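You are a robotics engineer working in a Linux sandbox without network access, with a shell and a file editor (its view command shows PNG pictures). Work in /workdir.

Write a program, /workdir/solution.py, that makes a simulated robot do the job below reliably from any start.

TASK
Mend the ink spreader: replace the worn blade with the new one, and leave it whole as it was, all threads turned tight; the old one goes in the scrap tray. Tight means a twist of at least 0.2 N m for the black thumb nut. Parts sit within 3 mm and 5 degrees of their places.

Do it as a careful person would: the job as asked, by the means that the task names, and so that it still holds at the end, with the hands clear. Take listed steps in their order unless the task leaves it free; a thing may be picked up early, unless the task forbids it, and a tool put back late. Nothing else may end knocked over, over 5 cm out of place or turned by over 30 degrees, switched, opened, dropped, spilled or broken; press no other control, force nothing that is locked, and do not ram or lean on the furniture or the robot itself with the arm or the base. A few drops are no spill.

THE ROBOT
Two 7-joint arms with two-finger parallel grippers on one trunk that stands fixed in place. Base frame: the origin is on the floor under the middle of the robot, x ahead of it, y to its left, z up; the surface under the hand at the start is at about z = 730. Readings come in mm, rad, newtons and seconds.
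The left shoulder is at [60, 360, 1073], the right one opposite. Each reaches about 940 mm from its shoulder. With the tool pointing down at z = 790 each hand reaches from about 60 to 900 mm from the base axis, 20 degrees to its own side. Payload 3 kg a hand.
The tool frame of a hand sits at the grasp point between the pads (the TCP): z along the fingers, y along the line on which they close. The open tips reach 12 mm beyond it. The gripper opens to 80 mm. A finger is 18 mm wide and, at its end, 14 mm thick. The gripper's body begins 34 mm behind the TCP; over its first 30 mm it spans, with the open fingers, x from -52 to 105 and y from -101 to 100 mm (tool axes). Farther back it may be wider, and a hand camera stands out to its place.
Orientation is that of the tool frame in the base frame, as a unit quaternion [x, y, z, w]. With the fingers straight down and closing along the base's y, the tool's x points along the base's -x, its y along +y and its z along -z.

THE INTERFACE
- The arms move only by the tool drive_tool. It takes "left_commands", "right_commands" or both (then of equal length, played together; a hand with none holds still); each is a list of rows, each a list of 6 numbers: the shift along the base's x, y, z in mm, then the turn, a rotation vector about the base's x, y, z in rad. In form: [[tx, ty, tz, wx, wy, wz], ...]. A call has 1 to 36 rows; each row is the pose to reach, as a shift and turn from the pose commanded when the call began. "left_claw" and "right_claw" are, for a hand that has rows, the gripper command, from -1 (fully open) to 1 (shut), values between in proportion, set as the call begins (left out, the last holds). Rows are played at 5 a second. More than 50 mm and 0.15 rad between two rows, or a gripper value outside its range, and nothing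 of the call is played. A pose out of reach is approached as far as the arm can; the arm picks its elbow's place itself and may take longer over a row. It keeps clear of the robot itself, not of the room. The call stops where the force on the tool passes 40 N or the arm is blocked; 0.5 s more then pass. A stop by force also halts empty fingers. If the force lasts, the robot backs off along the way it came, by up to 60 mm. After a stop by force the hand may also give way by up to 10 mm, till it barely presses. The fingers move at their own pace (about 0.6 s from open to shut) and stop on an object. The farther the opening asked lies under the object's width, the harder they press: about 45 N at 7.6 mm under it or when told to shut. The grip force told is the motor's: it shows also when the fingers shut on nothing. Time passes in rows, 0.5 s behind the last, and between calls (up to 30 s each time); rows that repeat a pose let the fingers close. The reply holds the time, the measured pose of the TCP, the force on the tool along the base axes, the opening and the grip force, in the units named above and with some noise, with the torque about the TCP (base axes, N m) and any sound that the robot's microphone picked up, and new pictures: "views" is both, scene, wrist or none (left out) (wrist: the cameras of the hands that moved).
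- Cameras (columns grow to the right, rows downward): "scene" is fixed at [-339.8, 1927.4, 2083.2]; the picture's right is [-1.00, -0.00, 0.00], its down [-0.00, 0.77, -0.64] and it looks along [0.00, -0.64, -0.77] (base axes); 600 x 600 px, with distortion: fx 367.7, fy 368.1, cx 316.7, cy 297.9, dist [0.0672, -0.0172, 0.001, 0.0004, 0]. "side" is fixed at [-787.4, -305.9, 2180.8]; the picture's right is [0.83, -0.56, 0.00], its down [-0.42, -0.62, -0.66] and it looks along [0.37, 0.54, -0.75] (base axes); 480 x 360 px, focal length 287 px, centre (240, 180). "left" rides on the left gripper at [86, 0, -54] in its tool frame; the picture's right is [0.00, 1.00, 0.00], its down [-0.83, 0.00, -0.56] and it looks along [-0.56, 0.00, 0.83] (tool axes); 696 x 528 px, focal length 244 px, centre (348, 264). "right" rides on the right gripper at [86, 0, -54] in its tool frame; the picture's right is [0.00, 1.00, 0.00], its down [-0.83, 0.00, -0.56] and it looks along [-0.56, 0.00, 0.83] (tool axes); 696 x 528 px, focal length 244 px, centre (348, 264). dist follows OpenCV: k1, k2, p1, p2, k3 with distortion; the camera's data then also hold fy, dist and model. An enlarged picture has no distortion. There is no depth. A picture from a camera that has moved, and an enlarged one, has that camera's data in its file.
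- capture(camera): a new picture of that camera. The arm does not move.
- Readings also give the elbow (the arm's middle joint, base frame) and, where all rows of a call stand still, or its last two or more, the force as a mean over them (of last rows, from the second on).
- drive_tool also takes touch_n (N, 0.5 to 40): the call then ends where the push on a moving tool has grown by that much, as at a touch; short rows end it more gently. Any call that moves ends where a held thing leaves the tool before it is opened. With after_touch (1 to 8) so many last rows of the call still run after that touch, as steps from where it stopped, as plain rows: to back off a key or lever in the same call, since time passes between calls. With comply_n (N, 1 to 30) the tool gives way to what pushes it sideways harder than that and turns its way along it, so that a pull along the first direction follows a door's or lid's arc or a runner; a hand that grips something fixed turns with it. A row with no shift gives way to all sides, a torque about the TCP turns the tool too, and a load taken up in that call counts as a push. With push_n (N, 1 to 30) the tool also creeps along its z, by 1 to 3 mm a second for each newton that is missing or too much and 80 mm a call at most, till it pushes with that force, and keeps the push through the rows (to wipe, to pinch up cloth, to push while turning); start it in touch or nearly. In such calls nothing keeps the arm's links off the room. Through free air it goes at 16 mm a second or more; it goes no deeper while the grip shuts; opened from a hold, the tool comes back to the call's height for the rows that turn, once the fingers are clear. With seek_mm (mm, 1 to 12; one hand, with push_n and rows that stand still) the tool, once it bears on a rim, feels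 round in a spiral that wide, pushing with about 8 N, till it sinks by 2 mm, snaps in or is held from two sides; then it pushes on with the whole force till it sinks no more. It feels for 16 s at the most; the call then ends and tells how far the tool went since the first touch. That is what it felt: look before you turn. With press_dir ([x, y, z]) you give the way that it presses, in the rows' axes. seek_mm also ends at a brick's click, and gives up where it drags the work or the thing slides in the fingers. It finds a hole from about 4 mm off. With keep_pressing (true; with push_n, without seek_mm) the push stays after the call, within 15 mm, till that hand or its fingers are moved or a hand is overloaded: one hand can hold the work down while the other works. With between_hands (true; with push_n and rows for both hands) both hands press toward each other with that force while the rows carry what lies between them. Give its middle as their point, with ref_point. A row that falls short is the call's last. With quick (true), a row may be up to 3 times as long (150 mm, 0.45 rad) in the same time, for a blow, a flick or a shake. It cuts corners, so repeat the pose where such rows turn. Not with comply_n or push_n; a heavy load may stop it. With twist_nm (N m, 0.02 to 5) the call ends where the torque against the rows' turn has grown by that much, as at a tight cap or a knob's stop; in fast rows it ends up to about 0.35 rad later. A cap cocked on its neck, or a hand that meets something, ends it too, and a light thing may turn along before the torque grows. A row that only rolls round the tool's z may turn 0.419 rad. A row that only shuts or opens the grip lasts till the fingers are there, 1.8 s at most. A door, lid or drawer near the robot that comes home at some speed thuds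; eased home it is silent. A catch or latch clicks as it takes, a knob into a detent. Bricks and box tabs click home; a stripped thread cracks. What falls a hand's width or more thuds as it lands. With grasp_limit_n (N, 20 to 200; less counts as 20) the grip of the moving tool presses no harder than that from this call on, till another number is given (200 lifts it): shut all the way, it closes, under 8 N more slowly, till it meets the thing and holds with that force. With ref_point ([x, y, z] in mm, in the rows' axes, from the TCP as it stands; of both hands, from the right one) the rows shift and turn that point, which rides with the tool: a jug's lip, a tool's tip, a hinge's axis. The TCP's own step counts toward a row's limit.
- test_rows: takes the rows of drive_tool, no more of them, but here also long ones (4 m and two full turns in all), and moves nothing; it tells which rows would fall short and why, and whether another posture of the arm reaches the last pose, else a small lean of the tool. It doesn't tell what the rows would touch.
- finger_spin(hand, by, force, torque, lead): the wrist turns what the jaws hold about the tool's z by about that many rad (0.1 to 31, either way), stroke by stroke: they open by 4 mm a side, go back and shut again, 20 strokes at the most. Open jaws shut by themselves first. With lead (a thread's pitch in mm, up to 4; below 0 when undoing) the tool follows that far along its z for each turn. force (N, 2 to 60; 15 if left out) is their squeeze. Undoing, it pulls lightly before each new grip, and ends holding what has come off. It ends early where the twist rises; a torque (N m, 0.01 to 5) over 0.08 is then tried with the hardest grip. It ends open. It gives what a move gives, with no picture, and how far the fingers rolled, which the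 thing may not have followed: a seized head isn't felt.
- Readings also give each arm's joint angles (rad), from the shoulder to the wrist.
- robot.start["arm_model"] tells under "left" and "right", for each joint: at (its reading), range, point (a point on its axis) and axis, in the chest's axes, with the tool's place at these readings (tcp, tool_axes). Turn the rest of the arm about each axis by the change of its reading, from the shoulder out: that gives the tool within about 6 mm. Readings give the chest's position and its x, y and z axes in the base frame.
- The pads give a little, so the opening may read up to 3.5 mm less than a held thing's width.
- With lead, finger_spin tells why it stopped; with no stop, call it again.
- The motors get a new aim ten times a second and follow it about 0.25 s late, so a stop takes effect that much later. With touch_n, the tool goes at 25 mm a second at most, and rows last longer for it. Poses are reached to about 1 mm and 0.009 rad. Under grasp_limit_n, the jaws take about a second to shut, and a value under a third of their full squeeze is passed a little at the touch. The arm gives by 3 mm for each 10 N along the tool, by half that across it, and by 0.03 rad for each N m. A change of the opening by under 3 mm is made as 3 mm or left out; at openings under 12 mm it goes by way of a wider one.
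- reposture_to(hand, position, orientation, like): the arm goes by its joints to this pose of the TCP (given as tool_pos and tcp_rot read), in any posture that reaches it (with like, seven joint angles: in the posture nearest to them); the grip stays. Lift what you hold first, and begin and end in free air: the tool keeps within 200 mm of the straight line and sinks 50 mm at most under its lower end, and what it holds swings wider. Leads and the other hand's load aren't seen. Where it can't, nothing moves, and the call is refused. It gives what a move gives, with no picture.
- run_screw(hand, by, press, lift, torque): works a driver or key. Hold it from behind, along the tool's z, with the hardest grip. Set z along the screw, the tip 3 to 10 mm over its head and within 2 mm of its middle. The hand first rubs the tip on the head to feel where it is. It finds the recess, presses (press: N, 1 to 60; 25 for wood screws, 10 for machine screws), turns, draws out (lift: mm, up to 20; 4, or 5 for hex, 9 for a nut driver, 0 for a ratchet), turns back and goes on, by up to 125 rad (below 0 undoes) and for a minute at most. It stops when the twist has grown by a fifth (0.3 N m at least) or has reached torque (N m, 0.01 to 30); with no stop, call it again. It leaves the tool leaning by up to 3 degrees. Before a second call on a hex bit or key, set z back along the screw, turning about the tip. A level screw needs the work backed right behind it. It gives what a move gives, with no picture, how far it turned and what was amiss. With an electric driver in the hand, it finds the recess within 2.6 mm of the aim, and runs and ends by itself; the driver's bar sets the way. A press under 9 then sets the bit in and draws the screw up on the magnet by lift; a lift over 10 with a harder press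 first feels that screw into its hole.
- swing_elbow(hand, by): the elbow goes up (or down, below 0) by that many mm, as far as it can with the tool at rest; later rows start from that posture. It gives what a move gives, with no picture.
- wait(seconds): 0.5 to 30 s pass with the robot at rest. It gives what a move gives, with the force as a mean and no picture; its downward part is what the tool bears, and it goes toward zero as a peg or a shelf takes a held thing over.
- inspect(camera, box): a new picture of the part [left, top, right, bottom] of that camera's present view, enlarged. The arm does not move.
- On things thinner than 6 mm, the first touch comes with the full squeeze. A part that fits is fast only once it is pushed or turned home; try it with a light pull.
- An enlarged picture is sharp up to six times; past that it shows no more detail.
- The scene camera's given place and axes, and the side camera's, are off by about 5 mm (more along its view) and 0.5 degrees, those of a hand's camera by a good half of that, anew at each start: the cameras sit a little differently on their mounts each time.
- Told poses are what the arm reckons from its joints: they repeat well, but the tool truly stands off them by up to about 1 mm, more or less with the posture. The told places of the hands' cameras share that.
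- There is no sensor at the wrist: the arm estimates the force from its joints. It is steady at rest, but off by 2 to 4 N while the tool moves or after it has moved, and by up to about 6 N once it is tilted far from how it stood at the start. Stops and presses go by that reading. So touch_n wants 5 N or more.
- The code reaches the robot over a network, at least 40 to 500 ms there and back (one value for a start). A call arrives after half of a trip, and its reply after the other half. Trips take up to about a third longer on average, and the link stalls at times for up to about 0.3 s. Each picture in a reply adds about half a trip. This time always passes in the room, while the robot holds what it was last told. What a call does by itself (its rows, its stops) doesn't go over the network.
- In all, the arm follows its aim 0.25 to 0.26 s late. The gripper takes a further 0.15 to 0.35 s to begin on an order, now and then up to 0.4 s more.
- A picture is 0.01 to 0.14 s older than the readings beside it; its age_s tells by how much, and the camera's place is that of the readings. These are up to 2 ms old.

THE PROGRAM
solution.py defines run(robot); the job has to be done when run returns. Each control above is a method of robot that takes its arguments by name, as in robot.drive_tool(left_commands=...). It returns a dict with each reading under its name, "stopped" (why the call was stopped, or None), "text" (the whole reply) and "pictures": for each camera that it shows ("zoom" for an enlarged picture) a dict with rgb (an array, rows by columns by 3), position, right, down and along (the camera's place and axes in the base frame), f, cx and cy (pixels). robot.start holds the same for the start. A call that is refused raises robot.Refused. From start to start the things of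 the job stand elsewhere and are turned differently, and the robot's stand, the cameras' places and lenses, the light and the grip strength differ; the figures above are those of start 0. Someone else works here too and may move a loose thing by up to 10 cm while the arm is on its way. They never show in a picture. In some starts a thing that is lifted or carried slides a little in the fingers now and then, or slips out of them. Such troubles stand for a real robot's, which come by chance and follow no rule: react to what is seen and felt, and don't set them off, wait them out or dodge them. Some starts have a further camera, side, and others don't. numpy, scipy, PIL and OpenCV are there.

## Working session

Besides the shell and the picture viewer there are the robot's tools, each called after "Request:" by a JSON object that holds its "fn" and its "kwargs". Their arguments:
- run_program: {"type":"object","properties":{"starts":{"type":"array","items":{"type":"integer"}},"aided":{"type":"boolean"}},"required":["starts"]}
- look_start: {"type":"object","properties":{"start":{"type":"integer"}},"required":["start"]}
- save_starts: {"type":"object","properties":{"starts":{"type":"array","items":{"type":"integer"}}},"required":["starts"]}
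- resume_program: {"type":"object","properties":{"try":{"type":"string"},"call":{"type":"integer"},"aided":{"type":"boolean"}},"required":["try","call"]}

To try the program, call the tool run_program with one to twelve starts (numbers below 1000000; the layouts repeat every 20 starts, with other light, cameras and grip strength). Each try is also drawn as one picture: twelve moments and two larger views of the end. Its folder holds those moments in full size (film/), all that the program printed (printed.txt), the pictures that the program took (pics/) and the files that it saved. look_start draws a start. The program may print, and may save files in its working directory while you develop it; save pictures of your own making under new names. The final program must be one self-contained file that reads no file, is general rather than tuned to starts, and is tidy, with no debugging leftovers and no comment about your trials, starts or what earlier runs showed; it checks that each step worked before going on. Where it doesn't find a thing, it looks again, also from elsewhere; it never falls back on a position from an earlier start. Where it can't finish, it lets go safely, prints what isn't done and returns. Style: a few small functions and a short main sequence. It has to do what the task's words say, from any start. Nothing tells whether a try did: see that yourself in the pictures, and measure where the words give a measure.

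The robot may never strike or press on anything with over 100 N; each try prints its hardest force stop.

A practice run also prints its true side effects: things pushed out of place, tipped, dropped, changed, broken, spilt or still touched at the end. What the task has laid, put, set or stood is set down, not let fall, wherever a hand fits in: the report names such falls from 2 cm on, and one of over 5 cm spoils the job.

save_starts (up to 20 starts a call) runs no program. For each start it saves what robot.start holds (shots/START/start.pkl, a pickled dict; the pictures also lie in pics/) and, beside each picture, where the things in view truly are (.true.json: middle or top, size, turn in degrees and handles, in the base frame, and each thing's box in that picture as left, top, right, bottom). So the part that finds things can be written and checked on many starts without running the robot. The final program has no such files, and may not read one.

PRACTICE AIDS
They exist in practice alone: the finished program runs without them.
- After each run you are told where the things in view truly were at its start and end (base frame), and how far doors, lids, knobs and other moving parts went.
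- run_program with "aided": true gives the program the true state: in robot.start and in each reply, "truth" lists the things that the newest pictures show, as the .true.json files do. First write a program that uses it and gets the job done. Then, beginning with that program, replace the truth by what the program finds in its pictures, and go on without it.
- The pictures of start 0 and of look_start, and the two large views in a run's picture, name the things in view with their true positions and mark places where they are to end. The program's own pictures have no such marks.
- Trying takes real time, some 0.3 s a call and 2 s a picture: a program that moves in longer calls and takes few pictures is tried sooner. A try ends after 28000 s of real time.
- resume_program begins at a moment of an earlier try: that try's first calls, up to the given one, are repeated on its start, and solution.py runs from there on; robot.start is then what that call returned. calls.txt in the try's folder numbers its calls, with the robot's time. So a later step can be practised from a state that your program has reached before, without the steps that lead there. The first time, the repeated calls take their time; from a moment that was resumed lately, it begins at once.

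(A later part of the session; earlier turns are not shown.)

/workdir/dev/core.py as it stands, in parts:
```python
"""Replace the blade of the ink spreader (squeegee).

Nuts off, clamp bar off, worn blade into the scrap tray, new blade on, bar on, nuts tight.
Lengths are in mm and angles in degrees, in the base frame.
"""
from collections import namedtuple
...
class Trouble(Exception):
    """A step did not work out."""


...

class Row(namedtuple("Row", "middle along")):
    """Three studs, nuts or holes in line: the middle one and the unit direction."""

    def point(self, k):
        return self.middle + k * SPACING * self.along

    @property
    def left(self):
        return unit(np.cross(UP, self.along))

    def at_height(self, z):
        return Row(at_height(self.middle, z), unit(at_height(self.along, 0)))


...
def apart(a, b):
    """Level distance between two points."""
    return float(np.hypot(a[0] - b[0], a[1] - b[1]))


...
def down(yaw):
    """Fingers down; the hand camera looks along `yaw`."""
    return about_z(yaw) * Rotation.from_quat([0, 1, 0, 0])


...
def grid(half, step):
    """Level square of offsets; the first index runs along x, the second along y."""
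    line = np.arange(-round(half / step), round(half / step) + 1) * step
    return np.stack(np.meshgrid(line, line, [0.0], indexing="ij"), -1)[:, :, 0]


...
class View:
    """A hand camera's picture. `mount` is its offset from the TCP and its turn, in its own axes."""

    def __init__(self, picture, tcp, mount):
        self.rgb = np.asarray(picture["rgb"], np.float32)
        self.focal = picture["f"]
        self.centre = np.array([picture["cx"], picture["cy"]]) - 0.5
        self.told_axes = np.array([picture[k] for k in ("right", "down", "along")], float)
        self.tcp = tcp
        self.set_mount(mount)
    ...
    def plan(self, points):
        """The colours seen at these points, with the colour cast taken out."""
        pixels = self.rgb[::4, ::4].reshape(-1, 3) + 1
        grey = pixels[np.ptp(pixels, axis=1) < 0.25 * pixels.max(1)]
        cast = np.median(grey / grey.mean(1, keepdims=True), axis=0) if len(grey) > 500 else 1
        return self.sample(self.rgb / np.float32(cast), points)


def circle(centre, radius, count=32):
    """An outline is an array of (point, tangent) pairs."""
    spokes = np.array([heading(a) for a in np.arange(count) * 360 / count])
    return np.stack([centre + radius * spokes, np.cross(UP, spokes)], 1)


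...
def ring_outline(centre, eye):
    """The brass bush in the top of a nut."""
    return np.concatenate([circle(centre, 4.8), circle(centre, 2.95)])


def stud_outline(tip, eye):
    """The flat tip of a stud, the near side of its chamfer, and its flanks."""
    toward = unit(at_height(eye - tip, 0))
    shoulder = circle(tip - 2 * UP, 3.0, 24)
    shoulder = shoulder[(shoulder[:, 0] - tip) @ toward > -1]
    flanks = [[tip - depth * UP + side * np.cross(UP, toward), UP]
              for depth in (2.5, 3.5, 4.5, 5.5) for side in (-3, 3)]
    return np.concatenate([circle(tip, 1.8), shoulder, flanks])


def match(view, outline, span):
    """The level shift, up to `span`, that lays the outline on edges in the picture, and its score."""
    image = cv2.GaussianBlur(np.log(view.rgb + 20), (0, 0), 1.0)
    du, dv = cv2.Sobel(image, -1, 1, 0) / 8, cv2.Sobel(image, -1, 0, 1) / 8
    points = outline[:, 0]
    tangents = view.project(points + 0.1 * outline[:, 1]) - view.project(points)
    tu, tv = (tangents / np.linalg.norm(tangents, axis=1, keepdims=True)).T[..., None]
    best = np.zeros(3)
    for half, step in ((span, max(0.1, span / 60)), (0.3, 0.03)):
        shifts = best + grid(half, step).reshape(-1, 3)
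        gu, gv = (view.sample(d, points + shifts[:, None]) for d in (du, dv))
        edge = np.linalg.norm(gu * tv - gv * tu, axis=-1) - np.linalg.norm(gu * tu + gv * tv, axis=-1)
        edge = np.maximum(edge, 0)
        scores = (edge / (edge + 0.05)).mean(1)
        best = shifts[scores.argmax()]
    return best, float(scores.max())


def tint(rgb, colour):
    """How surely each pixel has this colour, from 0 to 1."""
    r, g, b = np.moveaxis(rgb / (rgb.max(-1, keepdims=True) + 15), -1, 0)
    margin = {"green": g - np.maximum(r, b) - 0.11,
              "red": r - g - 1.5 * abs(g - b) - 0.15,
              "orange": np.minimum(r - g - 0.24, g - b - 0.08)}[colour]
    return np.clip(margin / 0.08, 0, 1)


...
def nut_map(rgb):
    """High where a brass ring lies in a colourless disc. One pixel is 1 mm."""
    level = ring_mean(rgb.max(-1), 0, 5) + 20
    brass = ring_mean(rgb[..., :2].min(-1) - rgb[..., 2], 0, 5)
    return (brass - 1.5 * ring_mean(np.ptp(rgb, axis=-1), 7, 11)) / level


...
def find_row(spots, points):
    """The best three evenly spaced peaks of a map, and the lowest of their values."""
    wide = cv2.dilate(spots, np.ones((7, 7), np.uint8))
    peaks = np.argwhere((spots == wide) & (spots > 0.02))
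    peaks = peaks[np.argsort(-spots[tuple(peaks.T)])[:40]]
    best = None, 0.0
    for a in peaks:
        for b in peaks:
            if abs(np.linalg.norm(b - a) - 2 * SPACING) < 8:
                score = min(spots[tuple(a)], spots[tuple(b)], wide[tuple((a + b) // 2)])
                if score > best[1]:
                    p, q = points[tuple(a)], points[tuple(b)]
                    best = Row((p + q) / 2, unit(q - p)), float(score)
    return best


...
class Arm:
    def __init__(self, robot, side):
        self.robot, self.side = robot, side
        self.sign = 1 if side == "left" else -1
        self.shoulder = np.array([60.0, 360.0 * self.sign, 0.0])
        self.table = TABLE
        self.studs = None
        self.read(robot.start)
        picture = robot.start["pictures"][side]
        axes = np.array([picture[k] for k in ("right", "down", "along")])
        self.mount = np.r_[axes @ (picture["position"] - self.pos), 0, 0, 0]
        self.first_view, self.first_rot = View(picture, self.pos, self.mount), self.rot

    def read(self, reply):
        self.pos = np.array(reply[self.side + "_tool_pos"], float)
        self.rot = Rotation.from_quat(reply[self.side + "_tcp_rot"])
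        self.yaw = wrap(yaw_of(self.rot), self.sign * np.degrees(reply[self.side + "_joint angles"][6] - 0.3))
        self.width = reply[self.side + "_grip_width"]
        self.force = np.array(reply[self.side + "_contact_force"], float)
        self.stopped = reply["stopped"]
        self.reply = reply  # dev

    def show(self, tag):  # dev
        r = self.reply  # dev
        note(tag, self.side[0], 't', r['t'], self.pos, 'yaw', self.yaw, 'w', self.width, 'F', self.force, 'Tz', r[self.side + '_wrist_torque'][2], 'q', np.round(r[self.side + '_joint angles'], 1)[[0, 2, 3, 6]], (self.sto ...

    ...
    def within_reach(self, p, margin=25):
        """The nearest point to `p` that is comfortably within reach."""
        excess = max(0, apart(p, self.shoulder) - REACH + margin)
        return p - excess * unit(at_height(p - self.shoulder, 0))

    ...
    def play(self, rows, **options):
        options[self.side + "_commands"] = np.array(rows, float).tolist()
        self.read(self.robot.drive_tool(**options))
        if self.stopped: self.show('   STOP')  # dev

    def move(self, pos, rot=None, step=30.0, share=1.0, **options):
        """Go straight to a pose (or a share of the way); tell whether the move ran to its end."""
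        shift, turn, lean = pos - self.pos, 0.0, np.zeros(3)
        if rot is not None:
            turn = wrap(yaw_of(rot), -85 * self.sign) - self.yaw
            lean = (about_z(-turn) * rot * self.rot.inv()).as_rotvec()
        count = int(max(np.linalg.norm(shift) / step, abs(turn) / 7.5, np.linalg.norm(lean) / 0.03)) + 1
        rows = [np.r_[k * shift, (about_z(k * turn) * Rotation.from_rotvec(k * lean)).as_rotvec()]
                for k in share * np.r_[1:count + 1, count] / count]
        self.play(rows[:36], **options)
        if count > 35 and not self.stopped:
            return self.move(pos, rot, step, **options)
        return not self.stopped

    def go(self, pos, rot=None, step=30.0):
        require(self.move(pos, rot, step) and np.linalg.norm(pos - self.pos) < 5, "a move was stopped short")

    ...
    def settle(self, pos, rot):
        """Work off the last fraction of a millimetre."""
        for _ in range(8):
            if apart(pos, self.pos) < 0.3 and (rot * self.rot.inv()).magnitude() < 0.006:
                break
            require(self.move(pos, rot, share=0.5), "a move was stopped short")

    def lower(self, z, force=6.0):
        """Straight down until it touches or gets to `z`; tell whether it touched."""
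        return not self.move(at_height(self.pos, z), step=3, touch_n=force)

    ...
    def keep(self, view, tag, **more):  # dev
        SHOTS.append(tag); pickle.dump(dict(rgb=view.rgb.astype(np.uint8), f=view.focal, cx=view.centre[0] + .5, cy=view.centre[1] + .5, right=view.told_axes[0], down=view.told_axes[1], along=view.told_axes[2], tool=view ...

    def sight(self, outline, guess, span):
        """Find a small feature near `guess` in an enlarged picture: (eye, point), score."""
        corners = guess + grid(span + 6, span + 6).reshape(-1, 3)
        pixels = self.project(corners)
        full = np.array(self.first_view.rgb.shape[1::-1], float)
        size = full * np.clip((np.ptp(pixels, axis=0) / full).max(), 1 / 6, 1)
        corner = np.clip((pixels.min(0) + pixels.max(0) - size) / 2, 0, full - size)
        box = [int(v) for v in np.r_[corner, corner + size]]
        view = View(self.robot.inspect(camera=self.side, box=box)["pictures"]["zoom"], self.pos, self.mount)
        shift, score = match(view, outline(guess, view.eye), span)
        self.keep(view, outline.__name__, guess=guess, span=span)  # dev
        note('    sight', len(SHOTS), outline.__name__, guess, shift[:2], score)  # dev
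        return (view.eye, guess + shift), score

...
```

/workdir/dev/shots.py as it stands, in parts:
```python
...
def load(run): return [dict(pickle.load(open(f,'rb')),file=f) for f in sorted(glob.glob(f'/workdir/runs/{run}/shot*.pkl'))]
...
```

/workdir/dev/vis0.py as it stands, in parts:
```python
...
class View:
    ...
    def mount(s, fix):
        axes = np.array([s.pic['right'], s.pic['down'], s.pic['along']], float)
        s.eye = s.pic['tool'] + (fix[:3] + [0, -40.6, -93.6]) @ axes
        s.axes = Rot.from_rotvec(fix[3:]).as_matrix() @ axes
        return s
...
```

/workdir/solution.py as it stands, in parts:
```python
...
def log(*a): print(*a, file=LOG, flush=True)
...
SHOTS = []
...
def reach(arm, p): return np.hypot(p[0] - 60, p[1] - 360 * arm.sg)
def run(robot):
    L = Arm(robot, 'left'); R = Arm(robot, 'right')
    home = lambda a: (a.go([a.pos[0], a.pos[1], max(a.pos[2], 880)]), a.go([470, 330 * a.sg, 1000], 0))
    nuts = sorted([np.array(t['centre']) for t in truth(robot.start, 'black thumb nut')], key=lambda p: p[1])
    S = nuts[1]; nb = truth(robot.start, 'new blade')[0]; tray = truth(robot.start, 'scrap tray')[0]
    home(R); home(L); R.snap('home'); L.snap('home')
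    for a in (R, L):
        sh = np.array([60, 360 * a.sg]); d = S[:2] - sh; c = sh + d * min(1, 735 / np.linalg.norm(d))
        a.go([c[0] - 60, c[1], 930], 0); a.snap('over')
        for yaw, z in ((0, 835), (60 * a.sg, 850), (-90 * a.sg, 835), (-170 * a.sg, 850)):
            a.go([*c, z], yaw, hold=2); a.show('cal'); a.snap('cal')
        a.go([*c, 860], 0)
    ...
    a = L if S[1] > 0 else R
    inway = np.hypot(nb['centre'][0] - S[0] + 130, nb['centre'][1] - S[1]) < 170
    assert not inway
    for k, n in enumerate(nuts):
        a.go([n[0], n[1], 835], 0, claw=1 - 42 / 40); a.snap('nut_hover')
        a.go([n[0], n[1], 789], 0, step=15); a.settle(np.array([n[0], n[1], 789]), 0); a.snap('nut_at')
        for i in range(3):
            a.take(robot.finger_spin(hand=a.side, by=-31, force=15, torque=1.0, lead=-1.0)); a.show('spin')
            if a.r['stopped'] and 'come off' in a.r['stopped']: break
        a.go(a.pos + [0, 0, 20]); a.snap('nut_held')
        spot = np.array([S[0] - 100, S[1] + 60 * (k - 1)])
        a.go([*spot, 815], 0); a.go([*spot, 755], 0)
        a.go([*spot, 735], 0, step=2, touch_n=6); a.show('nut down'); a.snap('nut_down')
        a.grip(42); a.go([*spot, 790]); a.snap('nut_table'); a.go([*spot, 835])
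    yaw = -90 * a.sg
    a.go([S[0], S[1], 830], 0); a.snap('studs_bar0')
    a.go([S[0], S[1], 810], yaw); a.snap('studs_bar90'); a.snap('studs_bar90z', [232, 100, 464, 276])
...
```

```bash
cd /workdir; cp dev/core.py dev/core_v0.py; cat > dev/main.py <<'EOF'
"""Replace the blade of the ink spreader (squeegee).

Nuts off, clamp bar off, worn blade into the scrap tray, new blade on, bar on, nuts tight.
Lengths are in mm and angles in degrees, in the base frame.
"""
from collections import namedtuple
from dataclasses import dataclass

import cv2
import numpy as np
from scipy.optimize import least_squares
from scipy.spatial.transform import Rotation
import pickle  # dev
np.set_printoptions(suppress=True, precision=2, linewidth=200)  # dev
LOG = open('log.txt', 'w'); SHOTS = []  # dev
def note(*a): print(*[round(float(x), 2) if isinstance(x, (float, np.floating)) else x for x in a], file=LOG, flush=True)  # dev

UP = np.array([0.0, 0.0, 1.0])

# The robot
BENCH = 730.0       # nominal height of the bench; each hand refines it by touch
TIP = 12.0          # the finger tips reach this far beyond the TCP
GRIP = 14.5         # height of the TCP over the underside of a held part
REACH = 785.0       # from the shoulder, level, with the tool pointing down
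TRAVEL = 88.0       # height of the TCP over the bench at which a load clears the spreader
SWEEP = 160.0       # one stroke of the wrist on a nut

# The spreader; heights are over the bench
SPACING = 65.0      # between studs
STUD_TIP = 49.0
LEAD = 1.0
FREE_STROKES = 9    # a nut is neither off its thread nor seated after this many strokes
TORQUE = 0.4        # N m, twice what counts as tight
TRAY_FLOOR = 4.0


class Trouble(Exception):
    """A step did not work out."""


def require(condition, complaint):
    if not condition:
        raise Trouble(complaint)


# ---------------------------------------------------------------- geometry

class Row(namedtuple("Row", "middle along")):
    """Three studs, nuts or holes in line: the middle one and the unit direction."""

    def point(self, k):
        return self.middle + k * SPACING * self.along

    @property
    def left(self):
        return unit(np.cross(UP, self.along))

    def at_height(self, z):
        return Row(at_height(self.middle, z), unit(at_height(self.along, 0)))


@dataclass(eq=False)
class Part:
    name: str
    length: float
    width: float
    height: float
    seat: float = 0.0       # height of its underside when it is fitted
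    marks: tuple = ()       # which points of its row are holes
    offset: float = 0.0     # its middle lies this far to the left of its holes
    colour: str = None
    stud: int = 0           # the stud under its middle hole
    loose: Row = None       # where it was last seen on the bench, if it lies there

    @property
    def is_nut(self):
        return self.marks == (0,)

    def middle(self, row):
        return row.middle + self.offset * row.left

    def distance(self, row, points):
        """How far points lie outside its outline (below 0: inside)."""
        arms = points - self.middle(row)
        return np.maximum(abs(arms @ row.along) - self.length / 2, abs(arms @ row.left) - self.width / 2)


def unit(v):
    return v / np.linalg.norm(v)


def at_height(p, z):
    return np.array([p[0], p[1], z], float)


def apart(a, b):
    """Level distance between two points."""
    return float(np.hypot(a[0] - b[0], a[1] - b[1]))


def heading(angle):
    return np.array([np.cos(np.radians(angle)), np.sin(np.radians(angle)), 0.0])


def angle_of(v):
    return float(np.degrees(np.arctan2(v[1], v[0])))


def wrap(angle, middle=0.0):
    return (angle - middle + 180) % 360 - 180 + middle


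def about_z(angle):
    return Rotation.from_rotvec(np.radians(angle) * UP)


def down(yaw):
    """Fingers down; the hand camera looks along `yaw`."""
    return about_z(yaw) * Rotation.from_quat([0, 1, 0, 0])


def yaw_of(rot):
    return angle_of(rot.apply([-1, 0, 0]))


def grid(half, step):
    """Level square of offsets; the first index runs along x, the second along y."""
    line = np.arange(-round(half / step), round(half / step) + 1) * step
    return np.stack(np.meshgrid(line, line, [0.0], indexing="ij"), -1)[:, :, 0]


# ---------------------------------------------------------------- vision

class View:
    """A hand camera's picture. `mount` is its offset from the TCP and its turn, in its own axes."""

    def __init__(self, picture, tcp, mount):
        self.rgb = np.asarray(picture["rgb"], np.float32)
        self.focal = picture["f"]
        self.centre = np.array([picture["cx"], picture["cy"]]) - 0.5
        self.told_axes = np.array([picture[k] for k in ("right", "down", "along")], float)
        self.tcp = tcp
        self.set_mount(mount)

    def set_mount(self, mount):
        self.eye = self.tcp + mount[:3] @ self.told_axes
        self.axes = Rotation.from_rotvec(mount[3:]).as_matrix() @ self.told_axes
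        return self

    def project(self, points):
        q = (points - self.eye) @ self.axes.T
        return self.focal * q[..., :2] / np.maximum(q[..., 2:], 1) + self.centre

    def sample(self, image, points):
        return cv2.remap(image, self.project(points).astype(np.float32), None, cv2.INTER_LINEAR)

    def plan(self, points):
        """The colours seen at these points, with the colour cast taken out."""
        pixels = self.rgb[::4, ::4].reshape(-1, 3) + 1
        grey = pixels[np.ptp(pixels, axis=1) < 0.25 * pixels.max(1)]
        cast = np.median(grey / grey.mean(1, keepdims=True), axis=0) if len(grey) > 500 else 1
        return self.sample(self.rgb / np.float32(cast), points)


def circle(centre, radius, count=32):
    """An outline is an array of (point, tangent) pairs."""
    spokes = np.array([heading(a) for a in np.arange(count) * 360 / count])
    return np.stack([centre + radius * spokes, np.cross(UP, spokes)], 1)


def hole_outline(centre, eye):
    return circle(centre, 3.45)


def ring_outline(centre, eye):
    """The brass bush in the top of a nut."""
    return np.concatenate([circle(centre, 4.8), circle(centre, 2.95)])


def stud_outline(tip, eye):
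    """The flat tip of a stud, the near side of its chamfer, and its flanks."""
    toward = unit(at_height(eye - tip, 0))
    shoulder = circle(tip - 2 * UP, 3.0, 24)
    shoulder = shoulder[(shoulder[:, 0] - tip) @ toward > -1]
    flanks = [[tip - depth * UP + side * np.cross(UP, toward), UP]
              for depth in (2.5, 3.5, 4.5, 5.5) for side in (-3, 3)]
    return np.concatenate([circle(tip, 1.8), shoulder, flanks])


def match(view, outline, span):
    """The level shift, up to `span`, that lays the outline on edges in the picture, and its score."""
    image = cv2.GaussianBlur(np.log(view.rgb + 20), (0, 0), 1.0)
    du, dv = cv2.Sobel(image, -1, 1, 0) / 8, cv2.Sobel(image, -1, 0, 1) / 8
    points = outline[:, 0]
    tangents = view.project(points + 0.1 * outline[:, 1]) - view.project(points)
    tu, tv = (tangents / np.linalg.norm(tangents, axis=1, keepdims=True)).T[..., None]
    best = np.zeros(3)
    for half, step in ((span, max(0.1, span / 60)), (0.3, 0.03)):
        shifts = best + grid(half, step).reshape(-1, 3)
        gu, gv = (view.sample(d, points + shifts[:, None]) for d in (du, dv))
        edge = np.linalg.norm(gu * tv - gv * tu, axis=-1) - np.linalg.norm(gu * tu + gv * tv, axis=-1)
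        edge = np.maximum(edge, 0)
        scores = (edge / (edge + 0.05)).mean(1)
        best = shifts[scores.argmax()]
    return best, float(scores.max())


def tint(rgb, colour):
    """How surely each pixel has this colour, from 0 to 1."""
    r, g, b = np.moveaxis(rgb / (rgb.max(-1, keepdims=True) + 15), -1, 0)
    margin = {"green": g - np.maximum(r, b) - 0.11,
              "red": r - g - 1.5 * abs(g - b) - 0.15,
              "orange": np.minimum(r - g - 0.24, g - b - 0.08)}[colour]
    return np.clip(margin / 0.08, 0, 1)


def ring_mean(image, inner, outer):
    radius = np.linalg.norm(grid(outer, 1), axis=-1)
    kernel = np.float32((radius >= inner) & (radius <= outer))
    return cv2.filter2D(image, -1, kernel / kernel.sum())


def nut_map(rgb):
    """High where a brass ring lies in a colourless disc. One pixel is 1 mm."""
    level = ring_mean(rgb.max(-1), 0, 5) + 20
    brass = ring_mean(rgb[..., :2].min(-1) - rgb[..., 2], 0, 5)
    return (brass - 1.5 * ring_mean(np.ptp(rgb, axis=-1), 7, 11)) / level


def hole_map(rgb):
    """High where a dark spot lies in bare metal. One pixel is 1 mm."""
    level = np.log(rgb.max(-1) + 20)
    dark = ring_mean(level, 5, 8) - ring_mean(level, 0, 2.5)
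    chroma = ring_mean(np.ptp(rgb, axis=-1) / (rgb.max(-1) + 15), 4, 8)
    return dark * np.clip((0.25 - chroma) / 0.1, 0, 1) * (rgb.max(-1) > 0)


def bare_map(rgb, seeds):
    """The smooth, unbroken surface on which most of the seeds lie. One pixel is 2 mm."""
    rgb = cv2.medianBlur(np.uint8(np.clip(rgb, 0, 255)), 9)
    steps = cv2.morphologyEx(np.log(np.float32(rgb) + 20), cv2.MORPH_GRADIENT, np.ones((3, 3))).max(-1)
    smooth = (steps < 0.06) & (rgb.max(-1) > 0)
    labels = cv2.connectedComponents(np.uint8(smooth), connectivity=4)[1]
    return smooth & (labels == np.bincount(labels[seeds & smooth], minlength=1).argmax())


def find_row(spots, points):
    """The best three evenly spaced peaks of a map, and the lowest of their values."""
    wide = cv2.dilate(spots, np.ones((7, 7), np.uint8))
    peaks = np.argwhere((spots == wide) & (spots > 0.02))
    peaks = peaks[np.argsort(-spots[tuple(peaks.T)])[:40]]
    best = None, 0.0
    for a in peaks:
        for b in peaks:
            if abs(np.linalg.norm(b - a) - 2 * SPACING) < 8:
                score = min(spots[tuple(a)], spots[tuple(b)], wide[tuple((a + b) // 2)])
                if score > best[1]:
                    p, q = points[tuple(a)], points[tuple(b)]
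                    best = Row((p + q) / 2, unit(q - p)), float(score)
    return best


def find_oblong(view, part, near, half):
    """Middle and direction of the best oblong like this part in the plane of `near`, and its score."""
    points = near + grid(half, 2)
    mask = tint(view.plan(points), part.colour)
    offsets = grid(part.length / 2 + 24, 2)

    def score(angle):
        beyond = np.maximum(abs(offsets @ heading(angle)) - part.length / 2,
                            abs(offsets @ heading(angle + 90)) - part.width / 2)
        inside = np.clip(0.5 - beyond / 2, 0, 1)
        border = np.clip((14 - beyond) / 2, 0, 1) - inside
        result = cv2.filter2D(mask, -1, np.float32(inside / inside.sum() - 0.6 * border / border.sum()),
                              borderType=cv2.BORDER_CONSTANT)
        return float(result.max()), angle, points[result >= result.max() - 0.003].mean(0)

    rough = max((score(a) for a in range(0, 180, 6)), key=lambda s: s[0])[1]
    value, angle, middle = max((score(rough + a) for a in np.arange(-5, 5.1, 0.5)), key=lambda s: s[0])
    note('    oblong', len(SHOTS), part.name, middle, angle, value)  # dev
    return Row(middle, heading(angle)), value


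def fit_row(sightings, guess, doubt):
    """The row whose points lie on the sighted rays {k: (eye, point)}, and its widest miss.

    `doubt` is how far its height may differ from the guess.
    """
    def row(x):
        return Row(x[:3], unit(guess.along + (x[3] * guess.left + x[4] * UP) / SPACING))

    def errors(x):
        misses = [np.cross(row(x).point(k) - eye, unit(p - eye)) for k, (eye, p) in sightings.items()]
        return np.r_[np.concatenate(misses), 0.001 * x[3], np.r_[x[2] - guess.middle[2], x[4]] * 0.1 / doubt]

    fit = least_squares(errors, np.r_[guess.middle, 0, 0])
    return row(fit.x), float(np.abs(fit.fun).max())


def fit_mount(seen, mount, guess):
    """The camera mount and the row that explain [(view, k, pixel)], and the typical miss in pixels."""
    def row(x):
        return Row(guess.middle + np.r_[x[6:8], 0], about_z(x[8]).apply(guess.along))

    def errors(x):
        misses = [view.set_mount(x[:6]).project(row(x).point(k)) - pixel for view, k, pixel in seen]
        return np.r_[np.concatenate(misses) / 0.3, (x[:6] - mount) / np.repeat([3, 0.005], 3)]

    fit = least_squares(errors, np.r_[mount, 0, 0, 0], loss="soft_l1", x_scale="jac")
    return fit.x[:6], row(fit.x), 0.3 * float(np.percentile(np.abs(fit.fun[:-6]), 80))


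# ---------------------------------------------------------------- one arm

class Arm:
    def __init__(self, robot, side):
        self.robot, self.side = robot, side
        self.sign = 1 if side == "left" else -1
        self.shoulder = np.array([60.0, 360.0 * self.sign, 0.0])
        self.bench = BENCH      # the bench and the studs as this arm reckons them
        self.studs = None
        self.load = None        # the part in the hand, and its row in the tool frame
        self.grasp = None
        self.read(robot.start)
        picture = robot.start["pictures"][side]
        axes = np.array([picture[k] for k in ("right", "down", "along")])
        self.mount = np.r_[axes @ (picture["position"] - self.pos), 0, 0, 0]
        self.first_view, self.first_rot = View(picture, self.pos, self.mount), self.rot

    def read(self, reply):
        self.pos = np.array(reply[self.side + "_tool_pos"], float)
        self.rot = Rotation.from_quat(reply[self.side + "_tcp_rot"])
        wrist = self.sign * np.degrees(reply[self.side + "_joint angles"][6])
        self.yaw = wrap(yaw_of(self.rot), angle_of(self.pos - self.shoulder) + wrist)
        self.width = reply[self.side + "_grip_width"]
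        self.stopped = reply["stopped"]
        self.reply = {k: v for k, v in reply.items() if k not in ('pictures', 'arm_model', 'truth')}  # dev

    def show(self, tag):  # dev
        r = self.reply  # dev
        note(tag, self.side[0], 't', r['t'], np.round(self.pos, 1), 'yaw', round(self.yaw, 1), 'w', self.width, 'F', np.array(r[self.side + '_contact_force']), 'Tz', r[self.side + '_wrist_torque'][2], 'q', np.round(r[self.side + '_joint angles'], 1)[[0, 2, 3, 6]], (self.stopped or '')[:130], [l for l in r['text'].split('\n') if not l.startswith(('left', 'right', 'chest', 't:', 'stopped'))] or '')  # dev

    def reaches(self, p):
        return apart(p, self.shoulder) <= REACH

    def within_reach(self, p, margin=25):
        """The nearest point to `p` that is comfortably within reach."""
        excess = max(0, apart(p, self.shoulder) - REACH + margin)
        return p - excess * unit(at_height(p - self.shoulder, 0))

    def facing(self, part, row):
        """The orientation for gripping a part; on a fitted strip the camera is on this arm's own side."""
        return down(0 if part.is_nut else angle_of(-self.sign * row.along))

    def play(self, rows, **options):
        options[self.side + "_commands"] = np.array(rows, float).tolist()
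        self.read(self.robot.drive_tool(**options))
        if self.stopped: self.show('   STOP')  # dev

    def move(self, pos, rot=None, step=30.0, share=1.0, **options):
        """Go straight to a pose (or a share of the way); tell whether the move ran to its end."""
        shift, turn, lean = pos - self.pos, 0.0, np.zeros(3)
        if rot is not None:
            turn = wrap(yaw_of(rot) - self.yaw)
            if abs(turn) > 20:
                turn = wrap(yaw_of(rot), angle_of(pos - self.shoulder) - 45 * self.sign) - self.yaw
            lean = (about_z(-turn) * rot * self.rot.inv()).as_rotvec()
        count = int(max(np.linalg.norm(shift) / step, abs(turn) / 7.5, np.linalg.norm(lean) / 0.03)) + 1
        rows = [np.r_[k * shift, (about_z(k * turn) * Rotation.from_rotvec(k * lean)).as_rotvec()]
                for k in share * np.r_[1:count + 1, count] / count]
        self.play(rows[:36], **options)
        if count > 35 and not self.stopped:
            return self.move(pos, rot, step, **options)
        return not self.stopped

    def go(self, pos, rot=None, step=30.0):
        require(self.move(pos, rot, step) and np.linalg.norm(pos - self.pos) < 5, "a move was stopped short")

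    def rise(self, height=TRAVEL):
        if self.pos[2] < self.bench + height - 3:
            self.go(at_height(self.pos, self.bench + height), step=15)

    def travel(self, pos, rot=None):
        """Up, across and down; the crossing keeps in front of whatever stands behind the spreader."""
        self.rise()
        start, over = self.pos, at_height(pos, max(pos[2], self.bench + TRAVEL))
        back = self.studs.middle[0] + 15
        if apart(start, over) > 40:
            if start[0] > back + 5:
                self.go(np.r_[back, start[1:]])
            if over[0] > back + 5:
                self.go(np.r_[back, over[1:]], rot)
        self.go(over, rot)
        if over[2] > pos[2]:
            self.go(pos, step=15)

    def settle(self, pos, rot):
        """Work off the last fraction of a millimetre."""
        for _ in range(8):
            if apart(pos, self.pos) < 0.3 and (rot * self.rot.inv()).magnitude() < 0.006:
                break
            require(self.move(pos, rot, share=0.5), "a move was stopped short")
        note('    settle', _, self.pos - pos, np.degrees((rot * self.rot.inv()).as_rotvec()))  # dev

    def lower(self, z, force=6.0):
        """Straight down until it touches or gets to `z`; tell whether it touched."""
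        return not self.move(at_height(self.pos, z), step=3, touch_n=force)

    def jaws(self, opening):
        self.play([np.zeros(6)], **{self.side + "_claw": float(np.clip(1 - opening / 40, -1, 1))})

    def holds(self, part):
        return part.width - 4 < self.width < part.width + 2.5

    def roll(self, angle, **options):
        """Turn on the spot, counter-clockwise as seen from above; tell whether it ran to its end."""
        count = int(abs(angle) / 23) + 1
        self.play([np.r_[0, 0, 0, UP * np.radians(angle) * k / count] for k in range(1, count + 1)], **options)
        return not self.stopped

    def spin(self, angle, **options):
        """Let the robot turn a nut, clockwise as seen from above; tell why it stopped."""
        self.read(self.robot.finger_spin(hand=self.side, by=np.radians(angle), lead=np.sign(angle) * LEAD, **options))
        self.show('  spin')  # dev
        return self.stopped or ""

    def home(self):
        place = np.array([400, 420 * self.sign, self.bench + 290])
        if apart(self.pos, place) > 10:
            self.rise(150)
            self.travel(place, down(0))

    def look(self):
        view = View(self.robot.capture(camera=self.side)["pictures"][self.side], self.pos, self.mount)
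        self.keep(view, 'look')  # dev
        return view

    def keep(self, view, tag, **more):  # dev
        SHOTS.append(tag); pickle.dump(dict(rgb=view.rgb.astype(np.uint8), f=view.focal, cx=view.centre[0] + .5, cy=view.centre[1] + .5, right=view.told_axes[0], down=view.told_axes[1], along=view.told_axes[2], tool=view.tcp, mount=self.mount, table=self.bench, side=self.side, tag=tag, t=self.reply['t'], **more), open('shot%03d.pkl' % len(SHOTS), 'wb'))  # dev

    def sight(self, outline, guess, span):
        """Find a small feature near `guess` in an enlarged picture: (eye, point), score."""
        corners = guess + grid(span + 6, span + 6).reshape(-1, 3)
        first = self.first_view.set_mount(self.mount)
        pixels = first.project(first.tcp + (self.first_rot * self.rot.inv()).apply(corners - self.pos))
        full = np.array(first.rgb.shape[1::-1], float)
        size = full * np.clip((np.ptp(pixels, axis=0) / full).max(), 1 / 6, 1)
        corner = np.clip((pixels.min(0) + pixels.max(0) - size) / 2, 0, full - size)
        box = [int(v) for v in np.r_[corner, corner + size]]
        view = View(self.robot.inspect(camera=self.side, box=box)["pictures"]["zoom"], self.pos, self.mount)
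        shift, score = match(view, outline(guess, view.eye), span)
        self.keep(view, outline.__name__, guess=guess, span=span, shift=shift, score=score)  # dev
        note('    sight', len(SHOTS), outline.__name__, guess, shift[:2], score)  # dev
        return (view.eye, guess + shift), score

    def measure(self, part, guess, span, doubt=0.05):
        """The row of a part's holes, which should lie within `span` of the guess."""
        outline = ring_outline if part.is_nut else hole_outline
        results = {k: self.sight(outline, guess.point(k), span) for k in part.marks}
        sightings = {k: sighting for k, (sighting, score) in results.items() if score > 0.25}
        require(len(sightings) > len(part.marks) / 2, f"the {part.name} is not where it should be")
        row, miss = fit_row(sightings, guess, doubt)
        note('   measure', part.name, row.middle - guess.middle, (row.along - guess.along) * 65, miss)  # dev
        require(miss < 1.0, f"the {part.name} does not lie as it should")
        return row

    def held_row(self):
        return Row(self.pos + self.rot.apply(self.grasp.middle), self.rot.apply(self.grasp.along))

    def note_grasp(self, row):
        self.grasp = Row(*self.rot.inv().apply([row.middle - self.pos, row.along]))

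    def pose_for(self, row):
        """The tool pose that brings the held part's holes to this row."""
        now = self.held_row()
        turn = about_z(wrap(angle_of(row.along) - angle_of(now.along)))
        rot = Rotation.from_rotvec(np.cross(turn.apply(now.along), row.along)) * turn * self.rot
        return row.middle - rot.apply(self.grasp.middle), rot

    def release(self):
        self.jaws(self.load.width + 8)
        self.load = None
        self.rise()


# ---------------------------------------------------------------- the job

class Job:
    def __init__(self, robot):
        self.arms = [Arm(robot, "left"), Arm(robot, "right")]
        self.nuts = [Part("thumb nut", 28, 28, 15.2, seat=43, marks=(0,), stud=k) for k in (-1, 1, 0)]
        self.bar = Part("clamp bar", 200, 22, 10, seat=33, marks=(-1, 0, 1))
        self.worn = Part("worn blade", 200, 50, 9, seat=24, marks=(-1, 0, 1), offset=13, colour="orange")
        self.new = Part("new blade", 200, 50, 9, seat=24, marks=(-1, 0, 1), offset=13, colour="green")
        self.tray = Part("scrap tray", 245, 95, 25, colour="red")
        self.cradle = Part("cradle", 270, 140, 49, offset=-32)
        self.studs = None
        self.spots = self.room = None       # points of the bench, and how far each is from anything on it

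    # ------------------------------------------------------------ getting to know the bench

    def survey(self):
        """Find the spreader by its three nuts, the tray, the new blade and the free parts of the bench."""
        views = []
        for x, y in ((540, 190), (440, 150), (620, 260)):
            for arm in self.arms:
                arm.go(np.array([x, y * arm.sign, BENCH + 290]), down(0))
                views.append(arm.look())
            rows = [found for found in map(self.spot_spreader, views) if found[0]]
            if rows:
                break
        require(rows, "the spreader is not to be seen")
        self.studs = self.cradle.loose = max(rows, key=lambda found: found[1])[0].at_height(BENCH)
        for arm in self.arms:
            arm.studs = self.studs
        for part in (self.new, self.tray):
            found = [find_oblong(view, part, self.studs.middle + part.height * UP, 480) for view in views]
            part.loose = max(found, key=lambda f: f[1])[0]
        self.spots = self.studs.middle + grid(400, 2)
        front = abs(self.cradle.distance(self.studs, self.spots) - 60) < 40
        bare = np.any([bare_map(view.plan(self.spots), front) for view in views], axis=0)
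        self.room = 2 * cv2.distanceTransform(np.uint8(bare), cv2.DIST_L2, 5)
        note('survey', self.studs, self.new.loose, self.tray.loose)  # dev

    def spot_spreader(self, view):
        """The row of nuts, directed so that the blade sticks out to its left, and its score."""
        nut = self.nuts[0]
        points = np.array([650, 0, BENCH + nut.seat + nut.height]) + grid(330, 1)
        row, score = find_row(nut_map(view.plan(points)), points)
        note('   row', row, score)  # dev
        for along in (row.along, -row.along) if row else ():
            blade = Row(at_height(row.middle, BENCH + self.bar.seat), along)
            edge = np.array([[blade.point(k) + d * blade.left for d in (22, 26, 30)] for k in np.linspace(-1, 1, 15)])
            note('     orange', tint(view.plan(edge), "orange").mean())  # dev
            if tint(view.plan(edge), "orange").mean() > 0.4:
                return Row(row.middle, along), score
        return None, 0.0

    def calibrate(self, arm):
        """Learn how the camera sits and where the studs are, from the nuts seen from several sides."""
        self.step_aside(arm)
        nut = self.nuts[0]
        top = nut.seat + nut.height
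        row, told, seen = self.studs.at_height(arm.bench + top), arm.mount, []
        arm.jaws(80)
        for yaw, height in ((0, 105), (55, 120), (-65, 105), (-135, 120)):
            arm.travel(at_height(arm.within_reach(row.middle, 50), arm.bench + height), down(yaw * arm.sign))
            view = arm.look()
            for k in (-1, 0, 1):
                shift, score = match(view, ring_outline(row.point(k), view.eye), 10 if seen[2:] else 18)
                note('    ring', shift, score)  # dev
                if score > 0.3:
                    seen.append((view, k, view.project(row.point(k) + shift)))
            require(seen, "the nuts are not to be seen")
            arm.mount, row, miss = fit_mount(seen, told, row)
        arm.jaws(0)
        nearest = min((row.point(k) for k in (-1, 0, 1)), key=lambda p: apart(p, arm.shoulder))
        arm.travel(arm.within_reach(nearest, 0) + (TIP + 20) * UP, down(0))
        require(arm.lower(row.middle[2] + TIP - 12), "the hand does not find the top of a nut")
        arm.bench = arm.pos[2] - TIP - top
        arm.rise()
        arm.mount, row, miss = fit_mount(seen, told, row.at_height(arm.bench + top))
        note('calibrated', arm.side, arm.bench, arm.mount[:3] - told[:3], np.degrees(arm.mount[3:]), row, miss, len(seen))  # dev
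        require(len(seen) >= 9 and miss < 0.7, "the views of the nuts do not agree")
        self.studs = self.cradle.loose = arm.studs = row.at_height(arm.bench)

    def step_aside(self, arm):
        for other in self.arms:
            if other is not arm:
                other.home()

    def arm_for(self, *points):
        """The arm that reaches the first point and, as well as may be, the others."""
        arm = min(self.arms, key=lambda a: (not a.reaches(points[0]), max(apart(p, a.shoulder) for p in points)))
        self.step_aside(arm)
        return arm

    def gap(self, points, ignoring):
        """How far points are from the things known to be on the bench."""
        things = [self.cradle, self.tray, self.new, self.worn, self.bar, *self.nuts]
        return np.min([t.distance(t.loose, points) for t in things if t.loose and t is not ignoring], axis=0)

    def seated(self, arm, part):
        """The row of a part's holes when it is fitted."""
        return Row(arm.studs.point(part.stud) + (part.seat + part.height) * UP, arm.studs.along)

    def find(self, part):
        """Look for a loose part: first where it was last seen, then all round."""
        last = part.middle(part.loose)
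        around = [self.studs.middle + [x, y, 0] for x in (-110, 40) for y in (-240, 0, 240)]
        for place in [last] + sorted(around, key=lambda p: apart(p, last)):
            arm = self.arm_for(place)
            x = min(place[0] - 30, self.studs.middle[0])
            arm.jaws(80)
            arm.travel(arm.within_reach(np.array([x, place[1], arm.bench + 200])), down(0))
            row = self.spot(arm, part, at_height(place, arm.bench + part.height))
            if row:
                part.loose = row
                return row
        raise Trouble(f"the {part.name} is not to be seen")

    def spot(self, arm, part, near):
        view = arm.look()
        if part.colour:
            row, score = find_oblong(view, part, near, 280)
            if score < 0.6:
                return None
            rows = [Row(row.middle - sign * part.offset * row.left, sign * row.along) for sign in (1, -1)]
            return max(rows, key=lambda r: arm.sight(hole_outline, r.middle, 5)[1]) if part.offset else row
        points = near + grid(220, 1)
        if part.is_nut:
            spots = nut_map(view.plan(points)) * (self.gap(points, part) > 0)
            note('   nut', len(SHOTS), points[spots == spots.max()][0], spots.max())  # dev
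            return Row(points[spots == spots.max()][0], self.studs.along) if spots.max() > 0.03 else None
        row, score = find_row(hole_map(view.plan(points)), points)
        note('   bar', len(SHOTS), row, score)  # dev
        return Row(row.middle, row.along * np.sign(row.along @ self.studs.along)) if score > 0.15 else None

    def sight_studs(self, arm, part):
        """Bring this arm's idea of the studs up to date: the spreader has some play in its cradle."""
        tips = arm.studs.at_height(arm.bench + STUD_TIP)
        arm.jaws(80)
        arm.travel(arm.within_reach(tips.middle + 42 * UP - 25 * arm.sign * tips.along, 5), arm.facing(self.bar, tips))
        sightings = {k: arm.sight(stud_outline, tips.point(k), 3)[0] for k in (-1, 0, 1)}
        row, miss = fit_row(sightings, tips, 0.05)
        note('   studs', row.middle - tips.middle, (row.along - tips.along) * 65, miss)  # dev
        require(miss < 0.8, "the studs are not to be made out")
        arm.studs = row.at_height(arm.bench)

    # ------------------------------------------------------------ moving parts

    def pick(self, arm, part, row):
        """Take hold of a part whose holes are about at this row, and lift it."""
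        sides = np.outer([-1, 1], (part.width / 2 + 14) * row.left)
        clear = [s for s in (0, 12, -12, 24, -24) if self.gap(part.middle(row) + s * row.along + sides, part).min() > 15]
        shift = clear[0] if clear and part.loose and not part.is_nut else 0

        def grip_at(row):
            return part.middle(row) + shift * row.along + (GRIP - part.height) * UP

        arm.jaws(part.width + 14)
        arm.travel(grip_at(row) + 32 * UP, arm.facing(part, row))
        if part.loose:
            row = arm.measure(part, row, 7).at_height(row.middle[2])
        arm.settle(at_height(grip_at(row), arm.pos[2]), arm.facing(part, row))
        arm.lower(grip_at(row)[2])
        arm.show('  at grip')  # dev
        require(arm.pos[2] < grip_at(row)[2] + 2.5, f"something is in the way of the {part.name}")
        if part.loose:
            row = arm.measure(part, row, 3)
        arm.jaws(0)
        require(arm.holds(part), f"the hand does not hold the {part.name}")
        arm.load = part
        arm.note_grasp(row)
        lifted = arm.move(arm.pos + 30 * UP, step=4, touch_n=25)
        arm.show('  lifted')  # dev
        require(lifted and arm.holds(part), f"the {part.name} does not come up")

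    def fetch(self, part, goal):
        """Take a part with an arm that can bring it to `goal`, by way of the bench if none reaches both."""
        for _ in range(2):
            row = self.find(part) if part.loose else self.seated(self.arms[0], part)
            arm = self.arm_for(part.middle(row), goal)
            self.pick(arm, part, row if part.loose else self.seated(arm, part))
            if arm.reaches(goal):
                return arm
            self.park(arm, self.arms)
        raise Trouble(f"the {part.name} is out of reach")

    def places_for(self, part, arms):
        """Free places on the bench for a part, nearest first, with room for the fingers and the hand."""
        room = np.minimum(self.room, self.gap(self.spots, part))
        fingers = np.minimum(room, self.new.distance(self.new.loose, self.spots) - 25) if self.new.loose and part is not self.new else room
        fits = fingers > part.width / 2 + 28
        for s in np.linspace(-1, 1, 7) * (part.length - part.width) / 2:
            steps = np.round(s * self.studs.along[:2] / 2).astype(int)
            fits &= np.roll(np.minimum(room, fingers + 15), steps, (0, 1)) > part.width / 2 + 14
        fits &= (self.spots - self.studs.middle) @ self.studs.left > (85 if part.is_nut else 130)
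        for arm in arms:
            fits &= np.linalg.norm((self.spots - arm.shoulder)[..., :2], axis=-1) < REACH - 20
        aim = self.studs.point(0.9 * part.stud) + (85 if part.is_nut else 150) * self.studs.left
        places = self.spots[fits]
        return places[np.argsort(np.linalg.norm(places - aim, axis=1))]

    def park(self, arm, users=()):
        """Set the part in the hand down on a free place."""
        part = arm.load
        for _ in range(3):
            places = self.places_for(part, [arm, *users])
            require(len(places), f"there is no room for the {part.name}")
            arm.travel(at_height(places[0], arm.bench + GRIP + 22), arm.facing(part, self.studs))
            require(arm.holds(part), f"the {part.name} slipped out of the hand")
            if arm.lower(arm.bench + GRIP - 6) and arm.pos[2] < arm.bench + GRIP + 7:
                arm.show('  parked')  # dev
                part.loose = arm.held_row().at_height(arm.bench + part.height)
                return arm.release()
            self.room = np.minimum(self.room, np.linalg.norm(self.spots - places[0], axis=-1))
        raise Trouble(f"the {part.name} can't be set down")

    # ------------------------------------------------------------ the steps

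    def unscrew(self, nut):
        arm = self.arm_for(self.studs.point(nut.stud))
        start = down(-45 * arm.sign - SWEEP / 2)
        row = self.seated(arm, nut)
        arm.jaws(nut.width + 14)
        arm.travel(row.middle + 32 * UP, start)
        centre = arm.measure(nut, row, 4).middle + (GRIP - nut.height) * UP
        arm.settle(at_height(centre, arm.pos[2]), start)
        require(not arm.lower(centre[2] + 1.5), "something is in the way of a nut")
        for _ in range(FREE_STROKES):
            arm.jaws(0)
            require(arm.holds(nut) and arm.roll(SWEEP), "a nut does not turn")
            arm.show('  stroke')  # dev
            arm.jaws(nut.width + 10)
            arm.roll(-SWEEP)
        for stroke in range(FREE_STROKES, FREE_STROKES + 6):
            arm.move(centre + stroke * SWEEP / 360 * LEAD * UP, start)
            if "come off" in arm.spin(-SWEEP, force=20):
                arm.load = nut
                arm.note_grasp(Row(arm.pos, row.along))
                arm.jaws(0)
                return self.park(arm)
            arm.roll(yaw_of(start) - arm.yaw)
        raise Trouble("a nut does not come off")

    def lift_bar(self):
        self.park(self.fetch(self.bar, self.studs.middle))

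    def scrap_worn_blade(self):
        tray = self.find(self.tray)
        arm = self.fetch(self.worn, tray.middle)
        along = tray.along * np.sign(tray.along[0])
        arm.travel(at_height(tray.middle, arm.bench + self.tray.height + GRIP + 8), down(angle_of(along)))
        require(arm.holds(self.worn), "the worn blade slipped out of the hand")
        floor = arm.bench + TRAY_FLOOR + GRIP
        require(arm.lower(floor - 5) and arm.pos[2] < floor + 5, "the worn blade does not go into the tray")
        arm.show('  in tray')  # dev
        arm.look()  # dev
        self.worn.loose = arm.held_row()
        arm.release()
        arm.travel(arm.within_reach(at_height(tray.middle, arm.bench + 200) - 30 * heading(0)), down(0))
        view = arm.look()
        blade, score = find_oblong(view, self.worn, at_height(tray.middle, floor - GRIP + self.worn.height), 200)
        require(score > 0.4 and self.tray.distance(tray, blade.middle) < -20, "the worn blade is not in the tray")

    def fit_strip(self, part):
        goal = part.middle(self.studs)
        self.sight_studs(self.arm_for(goal, part.middle(part.loose)), part)
        arm = self.fetch(part, goal)
        seat = self.seated(arm, part)
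        over = seat.at_height(arm.bench + STUD_TIP + part.height + 3)
        arm.travel(*arm.pose_for(over.at_height(over.middle[2] + 12)))
        require(arm.holds(part), f"the {part.name} slipped out of the hand")
        arm.note_grasp(arm.measure(part, arm.held_row(), 5, doubt=1.0))
        arm.settle(*arm.pose_for(over))
        arm.lower(arm.pose_for(seat)[0][2] - 4, force=12)
        arm.show('  seated')  # dev
        note('   seat error', arm.held_row().middle - seat.middle)  # dev
        require(arm.held_row().middle[2] < seat.middle[2] + 2.5, f"the {part.name} does not go down on the studs")
        part.loose = None
        arm.release()
        arm.measure(part, seat, 2.5)  # dev

    def screw_on(self, nut):
        goal = self.studs.point(nut.stud)
        self.sight_studs(self.arm_for(goal), nut)
        arm = self.fetch(nut, goal)
        start = down(-45 * arm.sign + SWEEP / 2)
        tip = at_height(arm.studs.point(nut.stud), arm.bench + STUD_TIP)
        arm.travel(tip + (GRIP + 12) * UP, start)
        arm.note_grasp(arm.measure(nut, arm.held_row(), 4))
        arm.settle(tip + (nut.height + 2) * UP - start.apply(arm.grasp.middle), start)
        note('   grasp', arm.grasp.middle)  # dev
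        arm.lower(tip[2] + GRIP - 5)
        arm.show('  on stud')  # dev
        note('   nut bottom over tip', arm.held_row().middle - tip - nut.height * UP)  # dev
        raise SystemExit  # dev


def run(robot):
    job = Job(robot)
    steps = [("finding the spreader", job.survey),
             *[("finding the studs", job.calibrate, arm) for arm in job.arms],
             *[("taking a nut off", job.unscrew, nut) for nut in job.nuts],
             ("taking the clamp bar off", job.lift_bar),
             ("putting the worn blade in the scrap tray", job.scrap_worn_blade),
             ("fitting the new blade", job.fit_strip, job.new),
             ("fitting the clamp bar", job.fit_strip, job.bar),
             *[("screwing a nut on", job.screw_on, nut) for nut in job.nuts]]
    for i, (name, step, *arguments) in enumerate(steps):
        note('=====', i, name, 'calls', robot.calls)  # dev
        dump(job, i, robot)  # dev
        try:
            step(*arguments)
        except Trouble as trouble:
            print(name, trouble); note('TROUBLE', trouble)
            return
        except SystemExit:  # dev
            dump(job, 99, robot); note('calls', robot.calls); return  # dev
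EOF
cat > dev/devtail.py <<'EOF'


class Counted:
    def __init__(s, robot, calls=0): s._r, s.calls, s.start, s.Refused = robot, calls, robot.start, robot.Refused
    def __getattr__(s, name):
        f = getattr(s._r, name)
        def call(*a, **k):
            s.calls += 1
            return f(*a, **k)
        return call
def _plain(x):
    if isinstance(x, Row): return ('Row', x.middle, x.along)
    if isinstance(x, Rotation): return ('Rot', x.as_quat())
    return x
def _rich(x):
    if isinstance(x, tuple) and x and isinstance(x[0], str) and x[0] == 'Row': return Row(x[1], x[2])
    if isinstance(x, tuple) and x and isinstance(x[0], str) and x[0] == 'Rot': return Rotation.from_quat(x[1])
    return x
def _parts(job): return [*job.nuts, job.bar, job.worn, job.new, job.tray, job.cradle]
def dump(job, i, robot):
    P = _parts(job)
    d = dict(calls=robot.calls, step=i, shots=len(SHOTS), studs=_plain(job.studs), room=None if job.room is None else np.uint8(np.clip(job.room, 0, 255)), centre=None if job.spots is None else job.spots.mean((0, 1)),
             parts=[{k: _plain(v) for k, v in vars(p).items()} for p in P],
             arms=[{k: (P.index(v) if k == 'load' and v else _plain(v)) for k, v in vars(a).items() if k not in ('robot', 'first_view')} for a in job.arms],
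             first=[dict(f=a.first_view.focal, cx=a.first_view.centre[0] + .5, cy=a.first_view.centre[1] + .5, right=a.first_view.told_axes[0], down=a.first_view.told_axes[1], along=a.first_view.told_axes[2], tcp=a.first_view.tcp) for a in job.arms])
    pickle.dump(d, open('state%02d.pkl' % i, 'wb'))
def restore(robot, d):
    real = robot.start
    fake = dict(real, pictures={s: dict(f, rgb=np.zeros((528, 696, 3)), position=f['tcp']) for s, f in zip(('left', 'right'), d['first'])})
    for a in d['arms']: fake.update({k: v for k, v in a['reply'].items() if k.startswith(a['side']) or k in ('t', 'text', 'stopped')})
    robot.start = fake; job = Job(robot); P = _parts(job)
    for p, q in zip(P, d['parts']): p.loose = _rich(q['loose'])
    for a, q, f in zip(job.arms, d['arms'], d['first']):
        vars(a).update({k: (P[v] if k == 'load' and v is not None else _rich(v)) for k, v in q.items()}); a.first_view.tcp = f['tcp']
    job.studs = _rich(d['studs']); job.room = np.float32(d['room']); job.spots = d['centre'] + grid(400, 2)
    robot.calls = d['calls']; SHOTS.extend([''] * d['shots'])
    return job
_run = run
def run(robot):
    import traceback
    try: _run(Counted(robot))
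    except Exception: note(traceback.format_exc()); raise
EOF
cat > dev/build.py <<'EOF'
import sys, re, pickle, base64, zlib
# build.py dev | final | resume STATE.pkl [extra.py]
src = open('/workdir/dev/main.py').read(); mode = sys.argv[1]
if mode == 'final':
    out = ''.join(l for l in src.splitlines(True) if not l.rstrip().endswith('# dev'))
else:
    out = src + open('/workdir/dev/devtail.py').read()
if mode == 'resume':
    d = pickle.load(open(sys.argv[2], 'rb'))
    out += '\nimport base64, zlib\nSTATE = pickle.loads(zlib.decompress(base64.b64decode(%r)))\n' % base64.b64encode(zlib.compress(pickle.dumps(d)))
    out = out.replace('    job = Job(robot)\n', '    job = restore(robot, STATE)\n', 1).replace("        note('=====', i,", "        if i < STATE['step']: continue\n        note('=====', i,", 1)
    if len(sys.argv) > 3: out += open(sys.argv[3]).read()
    print('resume at call', d['calls'])
open('/workdir/solution.py', 'w').write(out); compile(out, 's', 'exec'); print(len(out.splitlines()), 'lines')
EOF
python3 dev/build.py dev; python3 -m pyflakes solution.py 2>/dev/null | head
```

```text
842 lines
```

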